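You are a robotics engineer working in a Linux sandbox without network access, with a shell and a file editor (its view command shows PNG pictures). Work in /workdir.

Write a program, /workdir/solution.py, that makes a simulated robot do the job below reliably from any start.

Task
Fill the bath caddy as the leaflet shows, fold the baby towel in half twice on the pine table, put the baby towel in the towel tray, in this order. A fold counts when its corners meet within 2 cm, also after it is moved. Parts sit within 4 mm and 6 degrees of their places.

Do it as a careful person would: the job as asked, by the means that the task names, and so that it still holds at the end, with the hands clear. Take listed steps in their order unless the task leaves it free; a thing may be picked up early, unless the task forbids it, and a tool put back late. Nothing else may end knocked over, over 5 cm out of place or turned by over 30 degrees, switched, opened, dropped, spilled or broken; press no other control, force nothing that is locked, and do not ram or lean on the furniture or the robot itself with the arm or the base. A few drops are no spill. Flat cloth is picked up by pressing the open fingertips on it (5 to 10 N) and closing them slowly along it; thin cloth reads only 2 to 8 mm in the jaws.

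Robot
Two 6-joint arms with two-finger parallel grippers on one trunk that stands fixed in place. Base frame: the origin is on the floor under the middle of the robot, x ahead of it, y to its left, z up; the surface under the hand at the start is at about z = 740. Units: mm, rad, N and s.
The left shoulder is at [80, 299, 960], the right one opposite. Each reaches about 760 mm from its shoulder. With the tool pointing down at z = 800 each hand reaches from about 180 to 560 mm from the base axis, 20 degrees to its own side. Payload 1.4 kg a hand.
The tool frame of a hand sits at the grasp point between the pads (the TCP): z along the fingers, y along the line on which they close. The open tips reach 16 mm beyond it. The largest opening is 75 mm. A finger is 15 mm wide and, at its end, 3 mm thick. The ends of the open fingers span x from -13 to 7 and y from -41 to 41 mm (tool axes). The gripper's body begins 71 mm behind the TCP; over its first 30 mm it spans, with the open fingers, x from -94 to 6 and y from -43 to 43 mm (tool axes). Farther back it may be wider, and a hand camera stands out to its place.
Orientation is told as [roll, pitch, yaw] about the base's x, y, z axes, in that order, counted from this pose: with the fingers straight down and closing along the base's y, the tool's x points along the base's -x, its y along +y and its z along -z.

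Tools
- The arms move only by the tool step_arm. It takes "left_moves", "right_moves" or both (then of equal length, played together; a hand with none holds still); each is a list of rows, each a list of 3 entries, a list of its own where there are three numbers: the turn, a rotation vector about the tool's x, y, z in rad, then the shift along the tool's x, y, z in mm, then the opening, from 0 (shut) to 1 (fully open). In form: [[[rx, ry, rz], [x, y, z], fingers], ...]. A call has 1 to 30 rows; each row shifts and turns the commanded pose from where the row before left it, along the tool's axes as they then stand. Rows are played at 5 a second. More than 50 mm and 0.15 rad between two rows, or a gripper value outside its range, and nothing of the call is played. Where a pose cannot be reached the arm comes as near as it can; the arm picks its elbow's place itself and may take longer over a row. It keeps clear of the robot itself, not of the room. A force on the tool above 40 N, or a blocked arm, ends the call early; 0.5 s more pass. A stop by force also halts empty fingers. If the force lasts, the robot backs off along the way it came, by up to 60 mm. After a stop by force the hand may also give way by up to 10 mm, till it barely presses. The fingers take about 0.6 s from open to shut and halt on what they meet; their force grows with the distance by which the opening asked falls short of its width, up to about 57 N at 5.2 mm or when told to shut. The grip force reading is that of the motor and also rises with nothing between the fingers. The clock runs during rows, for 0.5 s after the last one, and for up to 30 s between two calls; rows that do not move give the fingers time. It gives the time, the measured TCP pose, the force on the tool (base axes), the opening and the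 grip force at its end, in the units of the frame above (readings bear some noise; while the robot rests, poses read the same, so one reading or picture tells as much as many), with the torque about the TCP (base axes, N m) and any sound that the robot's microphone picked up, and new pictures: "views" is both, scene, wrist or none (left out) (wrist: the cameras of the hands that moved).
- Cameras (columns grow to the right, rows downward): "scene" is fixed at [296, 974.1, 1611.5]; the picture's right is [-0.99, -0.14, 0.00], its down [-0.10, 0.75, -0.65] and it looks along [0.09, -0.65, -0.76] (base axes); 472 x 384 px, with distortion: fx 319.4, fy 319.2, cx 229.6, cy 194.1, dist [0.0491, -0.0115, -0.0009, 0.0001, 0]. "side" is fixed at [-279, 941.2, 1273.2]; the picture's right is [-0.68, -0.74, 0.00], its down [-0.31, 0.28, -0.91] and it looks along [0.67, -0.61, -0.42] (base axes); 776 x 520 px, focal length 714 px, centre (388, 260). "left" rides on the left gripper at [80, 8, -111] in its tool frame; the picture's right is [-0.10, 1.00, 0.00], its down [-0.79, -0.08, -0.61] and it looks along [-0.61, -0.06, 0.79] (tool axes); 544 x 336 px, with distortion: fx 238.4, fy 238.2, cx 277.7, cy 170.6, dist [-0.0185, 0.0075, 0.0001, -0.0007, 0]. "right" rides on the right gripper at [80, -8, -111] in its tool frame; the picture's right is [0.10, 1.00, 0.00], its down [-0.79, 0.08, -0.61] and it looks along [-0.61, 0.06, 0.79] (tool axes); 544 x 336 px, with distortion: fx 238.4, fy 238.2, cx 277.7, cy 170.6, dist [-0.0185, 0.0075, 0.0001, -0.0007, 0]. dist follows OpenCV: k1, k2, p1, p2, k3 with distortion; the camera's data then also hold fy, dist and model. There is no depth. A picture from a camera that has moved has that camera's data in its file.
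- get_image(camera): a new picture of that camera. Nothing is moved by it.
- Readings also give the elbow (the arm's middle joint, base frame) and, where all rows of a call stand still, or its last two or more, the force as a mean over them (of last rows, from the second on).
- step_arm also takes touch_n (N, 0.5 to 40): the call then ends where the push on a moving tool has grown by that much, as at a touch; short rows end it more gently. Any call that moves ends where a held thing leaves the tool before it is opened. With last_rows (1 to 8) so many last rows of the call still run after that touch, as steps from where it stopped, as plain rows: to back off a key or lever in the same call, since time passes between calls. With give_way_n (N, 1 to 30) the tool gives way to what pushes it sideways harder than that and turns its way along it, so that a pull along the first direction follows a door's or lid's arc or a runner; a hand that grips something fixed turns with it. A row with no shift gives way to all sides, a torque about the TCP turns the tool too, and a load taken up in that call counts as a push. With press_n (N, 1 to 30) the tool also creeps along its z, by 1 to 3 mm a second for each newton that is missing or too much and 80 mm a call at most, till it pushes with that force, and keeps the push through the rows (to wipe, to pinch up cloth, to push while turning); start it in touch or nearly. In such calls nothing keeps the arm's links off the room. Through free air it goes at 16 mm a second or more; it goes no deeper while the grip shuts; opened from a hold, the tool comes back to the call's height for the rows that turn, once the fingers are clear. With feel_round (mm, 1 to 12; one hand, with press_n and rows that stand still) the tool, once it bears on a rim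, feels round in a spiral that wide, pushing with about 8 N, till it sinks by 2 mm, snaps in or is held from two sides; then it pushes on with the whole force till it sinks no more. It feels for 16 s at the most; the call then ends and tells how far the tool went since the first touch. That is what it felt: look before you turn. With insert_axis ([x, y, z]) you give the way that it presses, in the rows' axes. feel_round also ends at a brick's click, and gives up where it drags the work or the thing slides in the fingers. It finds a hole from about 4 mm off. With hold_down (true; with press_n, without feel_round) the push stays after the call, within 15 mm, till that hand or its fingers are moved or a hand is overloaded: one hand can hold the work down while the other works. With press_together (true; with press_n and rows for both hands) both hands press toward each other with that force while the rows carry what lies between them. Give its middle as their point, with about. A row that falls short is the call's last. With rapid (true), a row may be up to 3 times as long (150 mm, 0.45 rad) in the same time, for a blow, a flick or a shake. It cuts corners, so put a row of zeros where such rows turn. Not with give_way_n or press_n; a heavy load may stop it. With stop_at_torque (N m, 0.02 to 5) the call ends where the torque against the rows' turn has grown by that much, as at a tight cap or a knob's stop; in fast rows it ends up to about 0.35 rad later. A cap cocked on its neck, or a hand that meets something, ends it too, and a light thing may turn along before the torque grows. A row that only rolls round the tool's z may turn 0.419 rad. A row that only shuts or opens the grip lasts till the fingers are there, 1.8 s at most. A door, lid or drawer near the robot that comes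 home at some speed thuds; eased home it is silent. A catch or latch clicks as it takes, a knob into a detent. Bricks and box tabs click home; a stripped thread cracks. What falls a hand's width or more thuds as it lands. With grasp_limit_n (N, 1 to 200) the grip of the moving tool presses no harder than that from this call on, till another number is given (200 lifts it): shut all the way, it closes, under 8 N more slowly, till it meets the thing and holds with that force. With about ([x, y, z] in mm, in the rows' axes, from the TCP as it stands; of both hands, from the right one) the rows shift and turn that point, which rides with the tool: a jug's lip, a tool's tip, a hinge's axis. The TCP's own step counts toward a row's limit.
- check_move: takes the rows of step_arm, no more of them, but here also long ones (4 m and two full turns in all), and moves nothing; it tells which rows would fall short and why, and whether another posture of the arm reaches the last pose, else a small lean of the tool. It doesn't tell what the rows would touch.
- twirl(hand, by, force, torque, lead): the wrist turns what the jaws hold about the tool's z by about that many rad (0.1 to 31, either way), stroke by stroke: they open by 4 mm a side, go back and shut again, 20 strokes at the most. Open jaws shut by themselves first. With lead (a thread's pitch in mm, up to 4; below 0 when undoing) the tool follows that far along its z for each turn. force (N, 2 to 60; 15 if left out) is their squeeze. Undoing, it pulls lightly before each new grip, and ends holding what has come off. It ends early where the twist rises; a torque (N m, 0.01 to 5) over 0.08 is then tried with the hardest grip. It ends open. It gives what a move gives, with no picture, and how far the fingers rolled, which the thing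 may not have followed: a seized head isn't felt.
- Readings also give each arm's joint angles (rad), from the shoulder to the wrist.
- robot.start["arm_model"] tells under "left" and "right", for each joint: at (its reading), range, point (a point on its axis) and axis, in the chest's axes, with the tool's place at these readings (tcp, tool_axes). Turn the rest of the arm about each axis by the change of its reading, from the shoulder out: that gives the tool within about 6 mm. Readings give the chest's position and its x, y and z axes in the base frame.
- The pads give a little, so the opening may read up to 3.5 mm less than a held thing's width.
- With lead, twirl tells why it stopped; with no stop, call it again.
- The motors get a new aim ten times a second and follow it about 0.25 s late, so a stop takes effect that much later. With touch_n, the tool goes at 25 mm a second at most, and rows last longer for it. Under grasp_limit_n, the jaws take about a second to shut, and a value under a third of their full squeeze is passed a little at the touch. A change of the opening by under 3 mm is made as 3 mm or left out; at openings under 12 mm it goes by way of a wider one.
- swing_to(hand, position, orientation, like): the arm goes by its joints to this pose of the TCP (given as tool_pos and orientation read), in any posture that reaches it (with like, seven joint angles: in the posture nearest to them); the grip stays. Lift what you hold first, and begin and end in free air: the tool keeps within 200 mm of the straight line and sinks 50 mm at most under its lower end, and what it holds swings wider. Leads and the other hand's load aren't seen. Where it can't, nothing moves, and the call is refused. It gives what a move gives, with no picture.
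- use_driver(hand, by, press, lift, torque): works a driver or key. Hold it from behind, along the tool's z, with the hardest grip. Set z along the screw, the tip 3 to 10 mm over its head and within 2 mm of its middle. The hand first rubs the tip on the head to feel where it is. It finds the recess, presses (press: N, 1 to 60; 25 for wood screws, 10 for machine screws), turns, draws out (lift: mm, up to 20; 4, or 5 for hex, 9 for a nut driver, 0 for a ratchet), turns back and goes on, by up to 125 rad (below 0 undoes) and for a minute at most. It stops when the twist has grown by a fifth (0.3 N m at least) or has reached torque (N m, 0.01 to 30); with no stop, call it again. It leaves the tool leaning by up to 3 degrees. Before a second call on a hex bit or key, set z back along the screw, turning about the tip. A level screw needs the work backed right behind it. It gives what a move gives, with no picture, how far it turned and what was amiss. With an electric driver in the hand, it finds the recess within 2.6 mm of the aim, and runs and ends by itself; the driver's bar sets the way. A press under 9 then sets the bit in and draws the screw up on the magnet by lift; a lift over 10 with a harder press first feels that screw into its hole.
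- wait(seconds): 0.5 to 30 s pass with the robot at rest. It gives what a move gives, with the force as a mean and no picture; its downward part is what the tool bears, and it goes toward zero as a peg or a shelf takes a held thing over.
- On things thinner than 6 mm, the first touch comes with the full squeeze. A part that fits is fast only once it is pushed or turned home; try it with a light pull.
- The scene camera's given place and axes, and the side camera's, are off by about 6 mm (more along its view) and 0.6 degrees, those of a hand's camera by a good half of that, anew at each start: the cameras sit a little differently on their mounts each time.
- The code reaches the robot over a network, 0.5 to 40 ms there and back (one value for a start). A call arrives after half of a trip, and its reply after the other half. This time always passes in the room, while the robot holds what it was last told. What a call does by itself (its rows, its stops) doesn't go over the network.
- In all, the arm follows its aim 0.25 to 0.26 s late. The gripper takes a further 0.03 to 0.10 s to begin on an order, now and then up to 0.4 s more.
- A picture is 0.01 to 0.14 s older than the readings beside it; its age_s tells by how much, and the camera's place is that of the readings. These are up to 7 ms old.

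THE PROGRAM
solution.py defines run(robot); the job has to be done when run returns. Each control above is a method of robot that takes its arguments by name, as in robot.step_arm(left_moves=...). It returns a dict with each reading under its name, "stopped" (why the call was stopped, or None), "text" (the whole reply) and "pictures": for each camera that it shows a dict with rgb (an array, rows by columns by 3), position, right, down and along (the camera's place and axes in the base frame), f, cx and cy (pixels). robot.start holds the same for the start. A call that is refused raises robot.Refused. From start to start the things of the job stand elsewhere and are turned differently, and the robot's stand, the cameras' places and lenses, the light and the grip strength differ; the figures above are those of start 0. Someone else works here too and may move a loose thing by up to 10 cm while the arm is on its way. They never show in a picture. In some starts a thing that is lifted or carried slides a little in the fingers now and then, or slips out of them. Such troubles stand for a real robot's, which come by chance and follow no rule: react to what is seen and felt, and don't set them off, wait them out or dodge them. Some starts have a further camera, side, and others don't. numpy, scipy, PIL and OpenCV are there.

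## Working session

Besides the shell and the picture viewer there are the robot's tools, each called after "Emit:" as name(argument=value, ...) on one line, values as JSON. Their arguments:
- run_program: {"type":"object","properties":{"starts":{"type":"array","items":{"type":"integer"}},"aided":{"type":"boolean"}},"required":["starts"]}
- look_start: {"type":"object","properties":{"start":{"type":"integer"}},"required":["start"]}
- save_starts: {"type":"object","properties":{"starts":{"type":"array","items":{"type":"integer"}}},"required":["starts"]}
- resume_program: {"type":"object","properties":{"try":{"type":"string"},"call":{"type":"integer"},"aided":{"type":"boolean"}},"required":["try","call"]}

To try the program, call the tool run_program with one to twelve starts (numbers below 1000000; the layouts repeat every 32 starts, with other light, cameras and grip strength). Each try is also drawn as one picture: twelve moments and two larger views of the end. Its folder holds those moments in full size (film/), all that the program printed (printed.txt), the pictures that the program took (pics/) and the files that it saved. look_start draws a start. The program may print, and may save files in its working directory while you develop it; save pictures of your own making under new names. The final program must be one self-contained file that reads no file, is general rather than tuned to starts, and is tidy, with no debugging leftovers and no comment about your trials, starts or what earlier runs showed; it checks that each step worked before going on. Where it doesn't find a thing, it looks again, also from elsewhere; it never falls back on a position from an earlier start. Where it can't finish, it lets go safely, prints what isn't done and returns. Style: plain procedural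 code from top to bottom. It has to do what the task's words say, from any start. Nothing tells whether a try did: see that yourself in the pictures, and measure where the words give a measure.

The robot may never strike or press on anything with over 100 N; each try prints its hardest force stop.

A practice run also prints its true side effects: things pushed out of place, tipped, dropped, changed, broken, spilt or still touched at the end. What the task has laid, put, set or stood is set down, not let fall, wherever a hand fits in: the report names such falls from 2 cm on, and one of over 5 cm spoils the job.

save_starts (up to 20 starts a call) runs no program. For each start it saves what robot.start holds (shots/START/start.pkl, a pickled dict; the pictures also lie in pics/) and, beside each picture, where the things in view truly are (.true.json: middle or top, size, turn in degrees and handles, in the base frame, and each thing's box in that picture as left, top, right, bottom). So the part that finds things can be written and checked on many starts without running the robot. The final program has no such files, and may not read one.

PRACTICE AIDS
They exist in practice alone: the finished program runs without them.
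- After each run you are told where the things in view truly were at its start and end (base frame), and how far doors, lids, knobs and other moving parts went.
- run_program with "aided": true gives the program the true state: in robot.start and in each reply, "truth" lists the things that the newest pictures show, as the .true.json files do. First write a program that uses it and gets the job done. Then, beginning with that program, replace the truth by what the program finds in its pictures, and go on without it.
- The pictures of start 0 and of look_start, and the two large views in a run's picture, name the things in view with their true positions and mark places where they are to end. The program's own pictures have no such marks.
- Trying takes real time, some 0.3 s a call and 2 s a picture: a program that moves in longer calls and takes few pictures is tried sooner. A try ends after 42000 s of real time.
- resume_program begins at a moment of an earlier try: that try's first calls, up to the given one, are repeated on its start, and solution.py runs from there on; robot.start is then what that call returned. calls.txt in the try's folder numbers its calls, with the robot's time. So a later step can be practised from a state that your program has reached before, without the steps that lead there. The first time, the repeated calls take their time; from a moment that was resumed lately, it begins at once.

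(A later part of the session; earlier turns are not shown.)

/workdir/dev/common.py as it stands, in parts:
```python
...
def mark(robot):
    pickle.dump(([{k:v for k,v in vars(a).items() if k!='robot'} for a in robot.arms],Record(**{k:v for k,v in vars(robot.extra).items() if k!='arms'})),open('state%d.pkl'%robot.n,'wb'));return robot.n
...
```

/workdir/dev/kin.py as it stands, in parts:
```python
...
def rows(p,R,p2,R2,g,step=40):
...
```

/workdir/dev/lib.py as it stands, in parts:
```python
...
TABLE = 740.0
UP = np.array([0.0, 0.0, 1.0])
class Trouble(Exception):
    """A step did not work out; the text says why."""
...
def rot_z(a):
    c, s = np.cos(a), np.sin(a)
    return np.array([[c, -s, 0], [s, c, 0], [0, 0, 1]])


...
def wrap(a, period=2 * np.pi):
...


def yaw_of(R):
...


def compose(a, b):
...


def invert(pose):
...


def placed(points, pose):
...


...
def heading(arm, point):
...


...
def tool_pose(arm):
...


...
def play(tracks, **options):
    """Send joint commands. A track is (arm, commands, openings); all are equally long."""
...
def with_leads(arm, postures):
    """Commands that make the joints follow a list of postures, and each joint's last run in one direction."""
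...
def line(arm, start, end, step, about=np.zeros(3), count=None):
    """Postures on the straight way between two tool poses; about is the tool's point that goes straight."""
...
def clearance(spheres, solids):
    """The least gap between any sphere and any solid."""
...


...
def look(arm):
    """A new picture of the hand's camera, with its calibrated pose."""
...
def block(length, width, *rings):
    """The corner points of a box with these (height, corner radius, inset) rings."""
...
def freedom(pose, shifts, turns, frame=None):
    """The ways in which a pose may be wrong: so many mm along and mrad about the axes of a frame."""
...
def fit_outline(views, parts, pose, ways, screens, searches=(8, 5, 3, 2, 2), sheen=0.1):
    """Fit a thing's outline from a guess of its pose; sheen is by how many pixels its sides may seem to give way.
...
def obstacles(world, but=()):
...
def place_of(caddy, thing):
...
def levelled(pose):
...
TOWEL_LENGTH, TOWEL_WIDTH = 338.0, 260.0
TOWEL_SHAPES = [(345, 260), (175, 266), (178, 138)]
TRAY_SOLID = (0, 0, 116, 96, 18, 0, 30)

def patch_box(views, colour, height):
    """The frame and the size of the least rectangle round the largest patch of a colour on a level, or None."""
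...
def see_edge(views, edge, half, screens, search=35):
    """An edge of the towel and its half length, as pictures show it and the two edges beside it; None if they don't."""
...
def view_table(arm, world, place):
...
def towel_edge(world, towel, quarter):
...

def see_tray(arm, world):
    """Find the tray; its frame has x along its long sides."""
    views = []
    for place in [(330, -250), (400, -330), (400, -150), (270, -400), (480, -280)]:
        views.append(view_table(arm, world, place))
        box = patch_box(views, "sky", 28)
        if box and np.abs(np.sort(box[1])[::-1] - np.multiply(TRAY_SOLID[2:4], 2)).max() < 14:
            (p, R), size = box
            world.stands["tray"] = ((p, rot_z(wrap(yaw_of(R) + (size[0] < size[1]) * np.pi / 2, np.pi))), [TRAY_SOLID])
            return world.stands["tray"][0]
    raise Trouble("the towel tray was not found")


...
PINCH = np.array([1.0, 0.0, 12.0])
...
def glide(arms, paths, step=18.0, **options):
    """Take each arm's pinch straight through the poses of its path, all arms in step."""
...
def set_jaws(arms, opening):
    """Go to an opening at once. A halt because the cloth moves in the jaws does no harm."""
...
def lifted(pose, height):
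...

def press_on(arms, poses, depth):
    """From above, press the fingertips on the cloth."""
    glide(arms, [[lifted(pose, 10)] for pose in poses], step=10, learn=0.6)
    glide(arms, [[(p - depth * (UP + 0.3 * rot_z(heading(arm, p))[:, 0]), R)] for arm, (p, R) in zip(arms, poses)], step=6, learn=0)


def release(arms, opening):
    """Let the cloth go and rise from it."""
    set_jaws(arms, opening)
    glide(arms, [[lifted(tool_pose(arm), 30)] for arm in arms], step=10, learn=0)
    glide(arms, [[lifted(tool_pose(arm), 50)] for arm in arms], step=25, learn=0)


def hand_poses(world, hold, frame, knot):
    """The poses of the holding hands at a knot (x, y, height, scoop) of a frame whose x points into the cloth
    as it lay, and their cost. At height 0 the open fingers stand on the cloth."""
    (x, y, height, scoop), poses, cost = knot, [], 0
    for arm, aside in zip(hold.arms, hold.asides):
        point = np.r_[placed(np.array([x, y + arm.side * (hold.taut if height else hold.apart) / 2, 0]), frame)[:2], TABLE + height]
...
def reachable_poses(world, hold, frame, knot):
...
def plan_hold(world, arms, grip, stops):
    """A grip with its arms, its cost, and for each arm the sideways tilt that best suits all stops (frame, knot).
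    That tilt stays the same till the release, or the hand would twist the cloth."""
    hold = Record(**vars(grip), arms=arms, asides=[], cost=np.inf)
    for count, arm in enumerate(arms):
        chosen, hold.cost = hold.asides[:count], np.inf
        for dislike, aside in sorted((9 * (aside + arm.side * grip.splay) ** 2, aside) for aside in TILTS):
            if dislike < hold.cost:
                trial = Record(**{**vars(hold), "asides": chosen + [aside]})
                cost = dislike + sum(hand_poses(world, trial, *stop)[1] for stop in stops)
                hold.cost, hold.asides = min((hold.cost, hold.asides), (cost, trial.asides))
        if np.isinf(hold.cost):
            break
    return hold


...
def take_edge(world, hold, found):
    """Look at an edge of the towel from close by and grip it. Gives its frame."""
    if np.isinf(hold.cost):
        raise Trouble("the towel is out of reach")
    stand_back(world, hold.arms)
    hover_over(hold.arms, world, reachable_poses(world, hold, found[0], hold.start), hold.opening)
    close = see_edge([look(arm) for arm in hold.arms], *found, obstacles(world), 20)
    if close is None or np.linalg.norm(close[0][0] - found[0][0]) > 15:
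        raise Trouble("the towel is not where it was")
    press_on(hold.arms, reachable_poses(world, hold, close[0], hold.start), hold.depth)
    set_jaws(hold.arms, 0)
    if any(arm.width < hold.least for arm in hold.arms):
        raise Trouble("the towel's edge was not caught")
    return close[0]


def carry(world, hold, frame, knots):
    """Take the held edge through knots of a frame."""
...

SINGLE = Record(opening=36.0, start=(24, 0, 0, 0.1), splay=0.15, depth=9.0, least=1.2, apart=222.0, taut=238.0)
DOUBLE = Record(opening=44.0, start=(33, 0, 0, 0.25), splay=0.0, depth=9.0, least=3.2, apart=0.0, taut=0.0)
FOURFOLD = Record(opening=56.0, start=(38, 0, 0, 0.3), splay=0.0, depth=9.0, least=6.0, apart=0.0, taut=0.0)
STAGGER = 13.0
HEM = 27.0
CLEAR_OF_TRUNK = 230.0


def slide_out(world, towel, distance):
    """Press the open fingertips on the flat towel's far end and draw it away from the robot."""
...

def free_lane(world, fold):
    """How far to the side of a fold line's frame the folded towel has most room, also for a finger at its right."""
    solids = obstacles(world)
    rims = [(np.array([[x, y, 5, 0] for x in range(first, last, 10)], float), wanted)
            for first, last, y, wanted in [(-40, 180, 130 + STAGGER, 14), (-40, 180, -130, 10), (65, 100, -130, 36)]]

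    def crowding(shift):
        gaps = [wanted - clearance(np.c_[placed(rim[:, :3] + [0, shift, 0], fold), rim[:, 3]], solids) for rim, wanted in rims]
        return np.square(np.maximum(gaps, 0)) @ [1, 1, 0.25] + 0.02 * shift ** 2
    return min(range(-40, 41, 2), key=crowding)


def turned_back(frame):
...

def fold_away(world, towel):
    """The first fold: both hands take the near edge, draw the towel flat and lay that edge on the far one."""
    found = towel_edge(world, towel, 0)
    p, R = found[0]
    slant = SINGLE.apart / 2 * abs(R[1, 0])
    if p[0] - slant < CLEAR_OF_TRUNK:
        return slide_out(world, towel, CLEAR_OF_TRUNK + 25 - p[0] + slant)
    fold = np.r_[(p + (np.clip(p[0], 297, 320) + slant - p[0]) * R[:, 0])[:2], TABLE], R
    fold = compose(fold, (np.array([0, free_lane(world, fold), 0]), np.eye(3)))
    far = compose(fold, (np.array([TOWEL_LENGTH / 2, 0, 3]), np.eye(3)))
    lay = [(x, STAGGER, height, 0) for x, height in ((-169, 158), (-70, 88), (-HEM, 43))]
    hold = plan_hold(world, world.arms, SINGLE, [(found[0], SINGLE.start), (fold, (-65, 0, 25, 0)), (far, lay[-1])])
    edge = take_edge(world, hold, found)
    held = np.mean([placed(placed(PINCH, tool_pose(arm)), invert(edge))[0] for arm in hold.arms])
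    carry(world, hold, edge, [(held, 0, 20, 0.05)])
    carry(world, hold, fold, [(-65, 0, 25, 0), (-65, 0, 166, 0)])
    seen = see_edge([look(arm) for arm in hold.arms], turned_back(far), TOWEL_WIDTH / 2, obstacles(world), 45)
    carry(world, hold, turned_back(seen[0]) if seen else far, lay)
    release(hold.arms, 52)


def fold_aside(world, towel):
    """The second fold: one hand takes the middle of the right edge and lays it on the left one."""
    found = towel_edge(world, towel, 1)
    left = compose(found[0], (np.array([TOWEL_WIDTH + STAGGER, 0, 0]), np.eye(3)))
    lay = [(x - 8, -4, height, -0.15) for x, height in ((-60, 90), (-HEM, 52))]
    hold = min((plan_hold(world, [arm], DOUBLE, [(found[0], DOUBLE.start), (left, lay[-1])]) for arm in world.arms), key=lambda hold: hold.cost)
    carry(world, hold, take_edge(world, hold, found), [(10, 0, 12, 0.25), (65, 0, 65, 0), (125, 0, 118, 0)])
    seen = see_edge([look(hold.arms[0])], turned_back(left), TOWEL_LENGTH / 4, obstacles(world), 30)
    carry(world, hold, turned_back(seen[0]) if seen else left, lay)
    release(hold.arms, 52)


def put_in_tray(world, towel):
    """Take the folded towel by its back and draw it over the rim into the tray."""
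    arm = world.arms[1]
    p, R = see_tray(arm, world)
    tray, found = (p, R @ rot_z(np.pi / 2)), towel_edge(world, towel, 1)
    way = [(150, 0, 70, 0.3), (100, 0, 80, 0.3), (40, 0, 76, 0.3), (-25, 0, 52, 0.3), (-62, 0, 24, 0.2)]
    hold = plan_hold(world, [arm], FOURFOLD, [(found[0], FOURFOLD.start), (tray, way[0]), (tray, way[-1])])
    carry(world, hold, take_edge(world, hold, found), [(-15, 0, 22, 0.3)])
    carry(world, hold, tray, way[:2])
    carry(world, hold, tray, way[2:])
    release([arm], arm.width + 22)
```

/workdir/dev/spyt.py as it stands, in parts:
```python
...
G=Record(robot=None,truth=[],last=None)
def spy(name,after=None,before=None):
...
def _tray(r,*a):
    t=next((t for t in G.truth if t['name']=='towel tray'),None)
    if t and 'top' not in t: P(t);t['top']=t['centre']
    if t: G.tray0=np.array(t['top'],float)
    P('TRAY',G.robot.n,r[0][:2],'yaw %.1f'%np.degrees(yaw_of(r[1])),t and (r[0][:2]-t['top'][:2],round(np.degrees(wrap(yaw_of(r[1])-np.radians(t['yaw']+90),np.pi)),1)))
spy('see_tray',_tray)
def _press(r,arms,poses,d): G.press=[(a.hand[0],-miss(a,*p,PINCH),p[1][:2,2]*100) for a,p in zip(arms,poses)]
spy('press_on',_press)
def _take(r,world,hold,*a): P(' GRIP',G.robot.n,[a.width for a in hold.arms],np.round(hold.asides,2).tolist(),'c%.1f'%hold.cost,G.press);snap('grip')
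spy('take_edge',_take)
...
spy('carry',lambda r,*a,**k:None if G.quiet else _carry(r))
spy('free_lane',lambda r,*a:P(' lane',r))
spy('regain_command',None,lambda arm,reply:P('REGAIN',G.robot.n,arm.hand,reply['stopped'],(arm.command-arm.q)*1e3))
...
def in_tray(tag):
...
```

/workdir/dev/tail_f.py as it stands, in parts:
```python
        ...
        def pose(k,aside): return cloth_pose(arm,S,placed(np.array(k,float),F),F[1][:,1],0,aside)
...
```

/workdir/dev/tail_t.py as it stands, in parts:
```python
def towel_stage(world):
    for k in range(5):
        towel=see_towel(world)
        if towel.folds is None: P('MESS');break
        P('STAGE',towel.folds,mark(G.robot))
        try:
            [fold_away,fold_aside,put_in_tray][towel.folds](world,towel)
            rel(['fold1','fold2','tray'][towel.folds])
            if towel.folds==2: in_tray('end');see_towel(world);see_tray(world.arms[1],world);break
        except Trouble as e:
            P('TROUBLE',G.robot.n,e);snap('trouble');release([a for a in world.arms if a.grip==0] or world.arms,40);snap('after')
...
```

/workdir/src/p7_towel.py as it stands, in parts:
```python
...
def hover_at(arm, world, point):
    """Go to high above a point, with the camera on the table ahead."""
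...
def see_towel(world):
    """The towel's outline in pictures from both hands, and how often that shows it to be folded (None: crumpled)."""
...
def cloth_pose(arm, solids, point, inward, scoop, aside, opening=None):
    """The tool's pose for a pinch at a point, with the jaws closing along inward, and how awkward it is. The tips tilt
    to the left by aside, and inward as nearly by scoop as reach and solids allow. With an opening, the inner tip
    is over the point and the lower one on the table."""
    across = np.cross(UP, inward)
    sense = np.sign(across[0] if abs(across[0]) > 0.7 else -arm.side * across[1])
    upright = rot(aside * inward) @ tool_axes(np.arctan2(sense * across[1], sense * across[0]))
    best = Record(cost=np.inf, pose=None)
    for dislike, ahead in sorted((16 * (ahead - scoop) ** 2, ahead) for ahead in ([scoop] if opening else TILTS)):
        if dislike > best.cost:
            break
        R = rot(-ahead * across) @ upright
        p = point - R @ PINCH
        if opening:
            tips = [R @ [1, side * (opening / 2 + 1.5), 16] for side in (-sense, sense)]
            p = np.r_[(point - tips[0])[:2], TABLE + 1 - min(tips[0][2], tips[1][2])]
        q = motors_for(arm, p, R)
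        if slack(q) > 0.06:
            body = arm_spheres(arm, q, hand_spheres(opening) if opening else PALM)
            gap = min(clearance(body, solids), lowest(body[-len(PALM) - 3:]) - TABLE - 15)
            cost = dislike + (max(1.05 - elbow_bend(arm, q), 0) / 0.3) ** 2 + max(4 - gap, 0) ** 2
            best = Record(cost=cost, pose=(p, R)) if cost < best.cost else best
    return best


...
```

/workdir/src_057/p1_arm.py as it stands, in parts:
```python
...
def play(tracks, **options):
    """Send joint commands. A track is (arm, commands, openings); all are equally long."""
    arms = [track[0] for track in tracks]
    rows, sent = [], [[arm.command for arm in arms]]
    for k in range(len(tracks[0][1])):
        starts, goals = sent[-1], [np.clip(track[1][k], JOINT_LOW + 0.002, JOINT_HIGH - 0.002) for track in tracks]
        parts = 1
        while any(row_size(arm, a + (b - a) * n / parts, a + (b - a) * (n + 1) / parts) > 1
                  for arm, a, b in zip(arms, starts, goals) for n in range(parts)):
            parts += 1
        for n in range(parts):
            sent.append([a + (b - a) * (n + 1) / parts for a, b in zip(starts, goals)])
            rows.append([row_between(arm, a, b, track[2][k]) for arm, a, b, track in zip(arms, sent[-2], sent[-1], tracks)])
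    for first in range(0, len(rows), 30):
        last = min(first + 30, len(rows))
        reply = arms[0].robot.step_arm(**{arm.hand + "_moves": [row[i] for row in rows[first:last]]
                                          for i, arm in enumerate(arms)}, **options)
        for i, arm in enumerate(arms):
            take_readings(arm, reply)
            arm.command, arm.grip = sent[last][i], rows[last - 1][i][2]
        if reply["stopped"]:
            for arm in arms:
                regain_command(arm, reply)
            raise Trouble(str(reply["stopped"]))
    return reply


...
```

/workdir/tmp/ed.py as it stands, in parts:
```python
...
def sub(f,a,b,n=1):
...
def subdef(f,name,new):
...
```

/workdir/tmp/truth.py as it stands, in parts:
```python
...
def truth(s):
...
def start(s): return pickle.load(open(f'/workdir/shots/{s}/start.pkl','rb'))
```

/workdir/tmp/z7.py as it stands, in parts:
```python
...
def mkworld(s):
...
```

View /workdir/tmp/a.png

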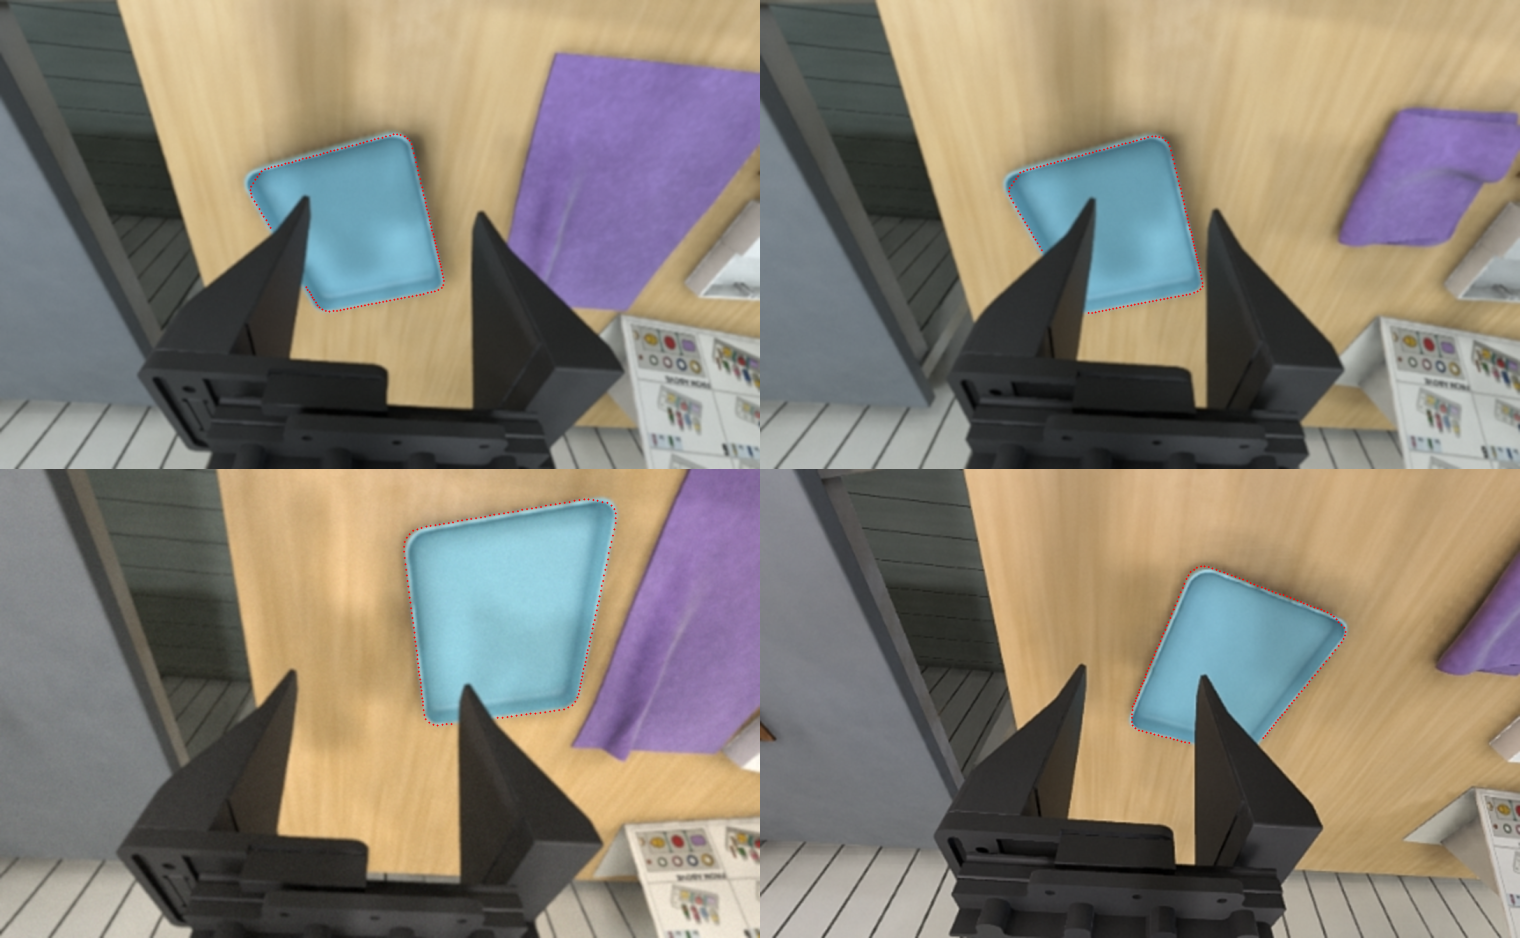

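```bash
cd /workdir && cp -r src src_070 && cat tmp/ed.py && cat > tmp/edit1.py <<'E'
import sys;sys.path.insert(0,'/workdir/tmp')
from ed import *
f='/workdir/src/p7_towel.py'
sub(f,'TRAY_SOLID = (0, 0, 116, 96, 18, 0, 30)','TRAY_PARTS = [(block(228, 188, (0, 18, 4), (28, 18, 0)), "sky")]\nTRAY_SOLID = (0, 0, 115, 95, 18, 0, 30)')
subdef(f,'see_tray','''def tray_in(view, world):
    """Find the tray in a picture, where it was or where its colour is. Its frame has x along its long sides."""
    guesses = [world.stands["tray"][0]] if "tray" in world.stands else []
    box = patch_box([view], "sky", 28)
    if box and np.abs(np.sort(box[1])[::-1] - np.multiply(TRAY_SOLID[2:4], 2)).max() < 20:
        (p, R), size = box
        guesses.append((p, rot_z(wrap(yaw_of(R) + (size[0] < size[1]) * np.pi / 2, np.pi))))
    fits = [fit_outline([view], TRAY_PARTS, pose, freedom(pose, [10, 10, 3], [10, 10, 60]), None, (12, 8, 5, 3, 2, 2)) for pose in guesses]
    (p, R), share, count = max(fits, key=lambda fit: fit[1] * fit[2], default=((None, None), 0, 0))
    if share < 0.55 or count < 60:
        return None
    world.stands["tray"] = (levelled((np.r_[p[:2], TABLE], R)), [TRAY_SOLID])
    return world.stands["tray"][0]


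def see_tray(arm, world):
    for place in [(330, -250), (400, -330), (400, -150), (270, -400), (480, -280)]:
        tray = tray_in(view_table(arm, world, place), world)
        if tray:
            return tray
    raise Trouble("the towel tray was not found")
''')
subdef(f,'press_on','''def press_on(arms, poses, depth):
    """From above, press the fingertips on the cloth. Gives the poses that the hands then strive for."""
    glide(arms, [[lifted(pose, 10)] for pose in poses], step=10, learn=0.6)
    pressed = [(p - depth * (UP + 0.3 * rot_z(heading(arm, p))[:, 0]), R) for arm, (p, R) in zip(arms, poses)]
    glide(arms, [[pose] for pose in pressed], step=6, learn=0)
    return pressed


def shut_from_outside(arm, pose, way, opening):
    """Shut the jaws while the hand goes a way inward, so that the inner finger doesn't drag the top layer."""
    commands = with_leads(arm, line(arm, pose, (pose[0] + way, pose[1]), 1, count=4))[0]
    grips = [width / 75 * (width > 12) for width in np.linspace(opening, 0, 5)[1:]]
    try:
        play([(arm, commands + commands[-1:], grips + [0])], grasp_limit_n=200)
    except Trouble as trouble:
        print("While working the jaws: %s" % trouble)
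        set_jaws([arm], 0)
''')
sub(f,'sorted((9 * (aside + arm.side * grip.splay) ** 2, aside)','sorted((grip.upright * (aside + arm.side * grip.splay) ** 2, aside)')
sub(f,'''    press_on(hold.arms, reachable_poses(world, hold, close[0], hold.start), hold.depth)
    set_jaws(hold.arms, 0)
''','''    pressed = press_on(hold.arms, reachable_poses(world, hold, close[0], hold.start), hold.depth)
    if hold.advance:
        shut_from_outside(hold.arms[0], pressed[0], hold.advance * close[0][1][:, 0], hold.opening)
    else:
        set_jaws(hold.arms, 0)
''')
s=open(f).read()
a=s.index('SINGLE = Record(');b=s.index('STAGGER = 13.0')
s=s[:a]+'''SINGLE = Record(opening=36.0, start=(24, 0, 0, 0.1), depth=9.0, advance=0, least=1.2, upright=12, splay=0.15, apart=222.0, taut=238.0)
DOUBLE = Record(opening=44.0, start=(33, 0, 0, 0.25), depth=9.0, advance=0, least=3.2, upright=50, splay=0, apart=0, taut=0)
FOURFOLD = Record(opening=56.0, start=(38, 0, 0, 0.3), depth=9.0, advance=20, least=6.0, upright=20, splay=0, apart=0, taut=0)
'''+s[b:]
open(f,'w').write(s)
subdef(f,'free_lane','''def room_for(frame, solids, xs, y):
    """The least gap between the solids and a line on the table, along a frame's x."""
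    return clearance(np.c_[placed(np.array([[x, y, 5] for x in xs], float), frame), np.zeros(len(xs))], solids)


def free_place(world, nearest):
    """A frame for the first fold's line, close to the nearest one possible, with room for the cloth and for a finger at its right."""
    solids = obstacles(world)
    rims = [(range(-20, 180, 10), 130 + STAGGER, 14), (range(-20, 180, 10), -130, 10), (range(65, 110, 10), -130, 36)]

    def crowding(shift):
        frame = compose(nearest, (np.r_[shift, 0], np.eye(3)))
        lacks = [max(wanted - room_for(frame, solids, xs, y), 0) for xs, y, wanted in rims]
        return np.square(lacks) @ [1, 1, 0.4] + np.square(shift) @ [0.02, 0.01]
    return compose(nearest, (np.r_[min(product(range(0, 71, 10), range(-60, 61, 3)), key=crowding), 0], np.eye(3)))
''')
subdef(f,'fold_away','''def fold_away(world, towel):
    """The first fold: both hands take the near edge, draw the towel flat and lay that edge on the far one."""
    found = towel_edge(world, towel, 0)
    p, R = found[0]
    slant = SINGLE.apart / 2 * abs(R[1, 0])
    if p[0] - slant < CLEAR_OF_TRUNK:
        return slide_out(world, towel, CLEAR_OF_TRUNK + 25 - p[0] + slant)
    fold = free_place(world, (np.r_[(p + (np.clip(p[0] - 15, 270, 310) + slant - p[0]) * R[:, 0])[:2], TABLE], R))
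    far = compose(fold, (np.array([TOWEL_LENGTH / 2, 0, 3]), np.eye(3)))
    draw = [(max(CLEAR_OF_TRUNK + slant - fold[0][0], -65), 0, 25, 0), (-65, 0, 166, 0)]
    lay = [(x, STAGGER, height, 0) for x, height in ((-169, 158), (-72, 88), (-HEM - 2, 43))]
    hold = plan_hold(world, world.arms, SINGLE, [(found[0], SINGLE.start), (fold, draw[0]), (fold, draw[1]), (far, lay[-1])])
    edge = take_edge(world, hold, found)
    held = np.mean([placed(placed(PINCH, tool_pose(arm)), invert(edge))[0] for arm in hold.arms])
    carry(world, hold, edge, [(held, 0, 20, 0.05)])
    carry(world, hold, fold, draw)
    seen = see_edge([look(arm) for arm in hold.arms], turned_back(far), TOWEL_WIDTH / 2, obstacles(world), 45)
    carry(world, hold, turned_back(seen[0]) if seen else far, lay)
    release(hold.arms, 52)
''')
subdef(f,'fold_aside','''def fold_aside(world, towel):
    """The second fold: one hand takes the middle of the right edge and lays it on the left one.
    The hand has to stay upright for that, so the right one may first draw the towel its way."""
    edge, half = found = towel_edge(world, towel, 1)
    solids, ways = obstacles(world), []
    for arm, draw in [(world.arms[0], 0)] + [(world.arms[1], draw) for draw in range(0, 151, 30)]:
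        left = compose(edge, (np.array([TOWEL_WIDTH + STAGGER - draw, 0, 0]), np.eye(3)))
        if draw and room_for((left[0], left[1] @ rot_z(np.pi / 2)), solids, range(-90, 91, 10), TOWEL_WIDTH / 2 + 6) < 38:
            break
        hold = plan_hold(world, [arm], DOUBLE, [(edge, DOUBLE.start), (left, (-HEM - 8, 0, 52, -0.15))])
        ways.append((hold.cost + (draw / 150) ** 2, hold, draw, left))
    _, hold, draw, left = min(ways, key=lambda way: way[0])
    carry(world, hold, take_edge(world, hold, found), [(10, 0, 12, 0.25), (96 - draw, 0, 105, 0), (125 - draw, 0, 118, 0)])
    seen = see_edge([look(hold.arms[0])], turned_back(left), half, solids, 35)
    left, ahead = (turned_back(seen[0]), np.clip(seen[1] - half, -6, 6) + SHORTFALL) if seen else (left, SHORTFALL)
    carry(world, hold, left, [(x - 8, -ahead, height, -0.15) for x, height in ((-60, 90), (-HEM, 52))])
    release(hold.arms, 52)
''')
sub(f,'HEM = 27.0\n','HEM = 27.0\nSHORTFALL = 9.0\n')
subdef(f,'put_in_tray','''def put_in_tray(world, towel):
    """Take the folded towel by its back and draw it over the rim into the tray."""
    arm, across = world.arms[1], (np.zeros(3), rot_z(np.pi / 2))
    tray, found = compose(see_tray(arm, world), across), towel_edge(world, towel, 1)
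    way = [(150, 0, 70, 0.3), (100, 0, 80, 0.3), (40, 0, 76, 0.3), (-25, 0, 52, 0.3), (-62, 0, 24, 0.2)]
    hold = plan_hold(world, [arm], FOURFOLD, [(found[0], FOURFOLD.start), (tray, way[0]), (tray, way[-1])])
    carry(world, hold, take_edge(world, hold, found), [(-15, 0, 22, 0.3)])
    carry(world, hold, tray, way[:2])
    seen = tray_in(look(arm), world)
    carry(world, hold, compose(seen, across) if seen else tray, way[2:])
    release([arm], arm.width + 22)
''')
E
python3 tmp/edit1.py && dev/build.sh && cat > tmp/w2.py <<'E'
from z7 import *
import lib,time
R_=Record(side=-1,hand='right',shift=np.zeros(3),tilt=np.eye(3),offsets=np.zeros(6))
class Done(Exception): pass
S=Record()
def take(world,hold,found):
    S.hold=hold;S.loc=dict(sys._getframe(1).f_locals);raise Done()
lib.take_edge=take;lib.towel_edge=lambda w,t,q:S.found;lib.see_tray=lambda a,w:w.stands['tray'][0]
def go(f,w):
    t=time.time()
    try: f(w,None)
    except Done: pass
    return '%s c%.1f %.0fs'%(np.round(S.hold.asides,2).tolist(),S.hold.cost,time.time()-t)
for s in map(int,sys.argv[1:]) if sys.argv[1:] else range(32):
    w,P=mkworld(s);T=truth(s);w.arms=[arm,R_]
    for t in w.things: t.pose=place_of(w.caddy,t)
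    tr=T['towel tray'];w.stands['tray']=((np.array([*tr['top'][:2],740.]),rot_z(wrap(np.radians(tr['yaw']+90),np.pi))),[TRAY_SOLID])
    c=np.array(T['baby towel']['own_corners'],float);d=c[0]-c[1];R=rot_z(np.arctan2(-d[0],d[1]));p=(c[0]+c[1])/2;sl=111*abs(R[1,0]);p0=p[0]
    if p[0]-sl<230: p[0]=255+sl
    S.found=((p,R),130);a=go(fold_away,w);fold=S.loc['fold'];sol=obstacles(w)
    rooms=[int(room_for(fold,sol,xs,y)) for xs,y in [(range(-20,180,10),143),(range(-20,180,10),-130),(range(65,110,10),-130)]]
    S.found=(compose(fold,(np.array([86,-130,7.]),rot_z(np.pi/2))),87);b=go(fold_aside,w);h=S.hold.arms[0].hand[0];draw=S.loc['draw'];left=S.loc['left']
    S.found=(compose(left,(np.array([-140,0,7.]),np.eye(3))),87);c=go(put_in_tray,w)
    print(s,'p0 %d fold %d %d lane %d'%(p0,*fold[0][:2],placed(fold[0],invert((p,R)))[1]),rooms,a,'|',h,draw,b,'|',c,flush=True)
E
(python3 tmp/w2.py $(seq 0 15) > tmp/o1.txt 2>&1 & python3 tmp/w2.py $(seq 16 31) > tmp/o2.txt 2>&1; wait); cat tmp/o1.txt tmp/o2.txt
```

```text
import re
def sub(f,a,b,n=1):
    f='/workdir/src/'+f+'.py' if '/' not in f else f
    s=open(f).read();assert s.count(a)>=1,(f,a);open(f,'w').write(s.replace(a,b) if n==0 else s.replace(a,b,n))
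def subdef(f,name,new):
    f='/workdir/src/'+f+'.py' if '/' not in f else f
    s=open(f).read();a=s.index('def %s('%name);m=re.search(r'\n\n\n',s[a:]);b=a+m.start() if m else len(s.rstrip('\n'))
    open(f,'w').write(s[:a]+new.strip('\n')+s[b:] if new.strip() else s[:a]+s[b:].lstrip('\n'))
0 p0 264 fold 271 27 lane -18 [14, 49, 63] [-0.15, 0.15] c0.0 0s | r 90 [0.0] c0.3 0s | [0.0] c0.0 0s
1 p0 274 fold 275 32 lane -23 [13, 52, 53] [-0.15, 0.15] c0.0 0s | r 120 [0.0] c0.1 0s | [0.0] c0.0 0s
2 p0 264 fold 271 26 lane -3 [13, 25, 31] [-0.15, 0.2] c0.0 0s | r 60 [-0.15] c1.3 0s | [-0.05] c0.0 0s
3 p0 267 fold 278 -54 lane 0 [21, 65, 93] [-0.15, 0.15] c0.0 0s | r 30 [0.0] c0.1 0s | [-0.05] c0.1 0s
4 p0 220 fold 272 31 lane -30 [13, 70, 107] [-0.05, 0.25] c0.1 0s | r 90 [0.0] c0.3 0s | [-0.1] c0.4 0s
5 p0 290 fold 277 35 lane -32 [13, 70, 81] [-0.15, 0.15] c0.0 0s | r 120 [0.0] c0.1 0s | [0.0] c0.0 0s
6 p0 242 fold 270 30 lane -17 [15, 58, 58] [-0.15, 0.2] c0.0 0s | r 90 [-0.05] c0.3 0s | [0.0] c0.0 0s
7 p0 286 fold 276 104 lane 0 [31, 52, 51] [-0.15, 0.15] c0.0 0s | l 0 [-0.05] c0.3 0s | [0.0] c0.0 0s
8 p0 322 fold 314 95 lane 17 [13, 34, 35] [-0.15, 0.2] c0.1 0s | l 0 [-0.2] c2.8 0s | [-0.1] c0.2 0s
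9 p0 272 fold 271 34 lane 0 [14, 85, 117] [-0.15, 0.15] c0.0 0s | r 120 [0.0] c0.0 0s | [-0.1] c0.2 0s
10 p0 272 fold 275 118 lane 15 [21, 26, 34] [-0.15, 0.15] c0.0 0s | l 0 [-0.1] c0.5 0s | [0.0] c0.0 0s
11 p0 259 fold 270 8 lane 0 [23, 76, 113] [-0.15, 0.2] c0.0 0s | r 90 [0.0] c0.0 0s | [-0.15] c0.7 0s
12 p0 192 fold 270 98 lane 0 [28, 22, 40] [-0.15, 0.15] c0.0 0s | l 0 [-0.05] c0.4 0s | [0.0] c0.0 0s
13 p0 257 fold 271 38 lane -15 [13, 31, 57] [-0.15, 0.15] c0.0 0s | r 120 [0.0] c0.0 0s | [-0.1] c0.3 0s
14 p0 239 fold 280 46 lane 6 [14, 24, 32] [-0.15, 0.2] c0.0 0s | r 120 [0.0] c0.2 0s | [0.0] c0.0 0s
15 p0 192 fold 300 60 lane 12 [11, 24, 31] [-0.15, 0.2] c0.0 0s | r 120 [-0.1] c6.8 0s | [-0.05] c0.0 0s
16 p0 217 fold 308 28 lane -6 [9, 17, 24] [-0.15, 0.2] c0.0 0s | r 90 [0.1] c39.9 0s | [0.0] c0.0 0s
17 p0 242 fold 270 -1 lane 0 [24, 76, 78] [-0.15, 0.2] c0.0 0s | r 90 [0.0] c0.0 0s | [0.0] c0.0 0s
18 p0 215 fold 274 140 lane -9 [8, 11, 24] [-0.1, 0.2] c0.0 0s | l 0 [-0.5] c29.7 0s | [-0.1] c0.2 0s
19 p0 406 fold 312 50 lane -15 [15, 17, 45] [-0.15, 0.15] c0.0 0s | r 90 [-0.05] c1.4 0s | [-0.2] c1.3 0s
20 p0 307 fold 293 -81 lane 0 [29, 100, 131] [-0.15, 0.15] c0.0 0s | r 30 [0.0] c0.0 0s | [-0.2] c2.3 0s
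21 p0 245 fold 276 7 lane 9 [14, 34, 37] [-0.15, 0.2] c0.0 0s | r 90 [0.0] c0.2 0s | [0.0] c0.0 0s
22 p0 275 fold 271 77 lane -18 [13, 38, 61] [-0.15, 0.15] c0.0 0s | r 120 [-0.05] c0.5 0s | [-0.15] c0.6 0s
23 p0 281 fold 277 22 lane -24 [8, 24, 24] [-0.15, 0.15] c0.0 0s | r 30 [-0.55] c15.6 0s | [0.0] c0.0 0s
24 p0 251 fold 270 57 lane 0 [16, 83, 97] [-0.15, 0.2] c0.0 0s | r 120 [0.0] c0.2 0s | [0.0] c0.0 0s
25 p0 222 fold 300 37 lane -15 [9, 15, 23] [-0.15, 0.2] c0.0 0s | r 90 [0.1] c49.3 0s | [0.0] c0.0 0s
26 p0 253 fold 277 80 lane -27 [14, 58, 73] [-0.15, 0.15] c0.0 0s | r 150 [-0.05] c0.3 0s | [-0.05] c0.2 0s
27 p0 227 fold 274 46 lane -18 [15, 77, 88] [-0.15, 0.15] c0.0 0s | r 120 [0.0] c0.2 0s | [0.0] c0.0 0s
28 p0 306 fold 294 -12 lane 0 [49, 70, 70] [-0.15, 0.15] c0.0 0s | r 90 [0.0] c0.1 0s | [0.0] c0.0 0s
29 p0 258 fold 274 -2 lane 0 [23, 16, 51] [-0.15, 0.2] c0.0 0s | r 90 [0.0] c0.0 0s | [-0.05] c0.1 0s
30 p0 313 fold 310 -7 lane 6 [13, 93, 95] [-0.15, 0.15] c0.0 0s | r 90 [-0.05] c0.4 0s | [-0.15] c0.8 0s
31 p0 307 fold 297 110 lane 0 [14, 113, 146] [-0.15, 0.2] c0.0 0s | l 0 [-0.1] c0.8 0s | [-0.3] c2.7 0s
```

```bash
cd /workdir && cat > tmp/edit2.py <<'E'
import sys;sys.path.insert(0,'/workdir/tmp')
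from ed import *
f='/workdir/src/p7_towel.py'
sub(f,'TRAY_SOLID = (0, 0, 115, 95, 18, 0, 30)','TRAY_SOLID = (0, 0, 114, 94, 18, 0, 28)')
sub(f,'max(4 - gap, 0) ** 2\n            best','max(2 - gap, 0) ** 2\n            best')
sub(f,'''    solids, ways = obstacles(world), []
    for arm, draw in''','''    solids, ways = obstacles(world), []
    room = room_for((edge[0], edge[1] @ rot_z(np.pi / 2)), solids, range(-30, 31, 10), 0)
    grip = Record(**{**vars(DOUBLE), "start": (33, 0, 0, np.interp(room, [25, 36], [0.05, 0.25]))})
    for arm, draw in''')
sub(f,'plan_hold(world, [arm], DOUBLE, [(edge, DOUBLE.start),','plan_hold(world, [arm], grip, [(edge, grip.start),')
sub(f,'''    carry(world, hold, take_edge(world, hold, found), [(10, 0, 12, 0.25), (96''','''    carry(world, hold, take_edge(world, hold, found), [(10, 0, 12, 0.25), (96''')
sub('/workdir/src/p1_arm.py','''        reply = arms[0].robot.step_arm(**{arm.hand + "_moves": [row[i] for row in rows[first:last]]
                                          for i, arm in enumerate(arms)}, **options)
''','''        moves = {arm.hand + "_moves": [row[i] for row in rows[first:last]] for i, arm in enumerate(arms)}
        try:
            reply = arms[0].robot.step_arm(**moves, **options)
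        except arms[0].robot.Refused as refusal:
            raise Trouble("a move was refused: %s" % refusal)
''')
g='/workdir/dev/spyt.py'
sub(g,"spy('free_lane',lambda r,*a:P(' lane',r))","spy('free_place',lambda r,w,n:P(' lane',r[0][:2],placed(r[0],invert(n))[:2]))")
sub(g,"spy('see_tray',_tray)","spy('tray_in',lambda r,*a:_tray(r) if r else P('TRAY none',G.robot.n))")
sub(g,"if t: G.tray0=np.array(t['top'],float)","if t and not hasattr(G,'tray0'): G.tray0=np.array(t['top'],float)")
sub(g,"'c%.1f'%hold.cost,G.press)","hold.arms[0].hand[0],'s%.2f'%hold.start[3],'d%s'%sys._getframe(2).f_locals.get('draw','') if len(hold.arms)==1 else '','c%.1f'%hold.cost,G.press)")
sub('/workdir/dev/tail_t.py',"in_tray('end');see_towel(world);see_tray(world.arms[1],world);break","in_tray('end');hover_at(world.arms[1],world,world.stands['tray'][0][0]+[-90,0,0]);look(world.arms[1]);P('END',mark(G.robot));break")
E
python3 tmp/edit2.py && dev/build.sh && python3 tmp/w2.py 2 15 16 18 23 25 && dev/build.sh dev/common.py dev/spyt.py dev/tail_t.py
```

```text
2 p0 264 fold 271 26 lane -3 [13, 27, 32] [-0.15, 0.15] c0.0 0s | r 90 [0.0] c0.2 0s | [-0.05] c0.0 0s
15 p0 192 fold 300 60 lane 12 [11, 25, 32] [-0.15, 0.15] c0.0 0s | r 120 [-0.05] c0.8 0s | [0.0] c0.0 0s
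16 p0 217 fold 308 28 lane -6 [9, 18, 25] [-0.15, 0.15] c0.0 0s | r 90 [-0.05] c1.1 0s | [0.0] c0.0 0s
18 p0 215 fold 274 140 lane -9 [8, 12, 25] [-0.15, 0.2] c0.0 0s | l 0 [-0.1] c0.7 0s | [-0.1] c0.2 0s
23 p0 281 fold 277 22 lane -24 [8, 25, 25] [-0.15, 0.15] c0.0 0s | r 90 [-0.1] c0.7 0s | [0.0] c0.0 0s
25 p0 222 fold 300 37 lane -15 [9, 16, 24] [-0.15, 0.15] c0.0 0s | r 90 [-0.05] c0.9 0s | [0.0] c0.0 0s
```

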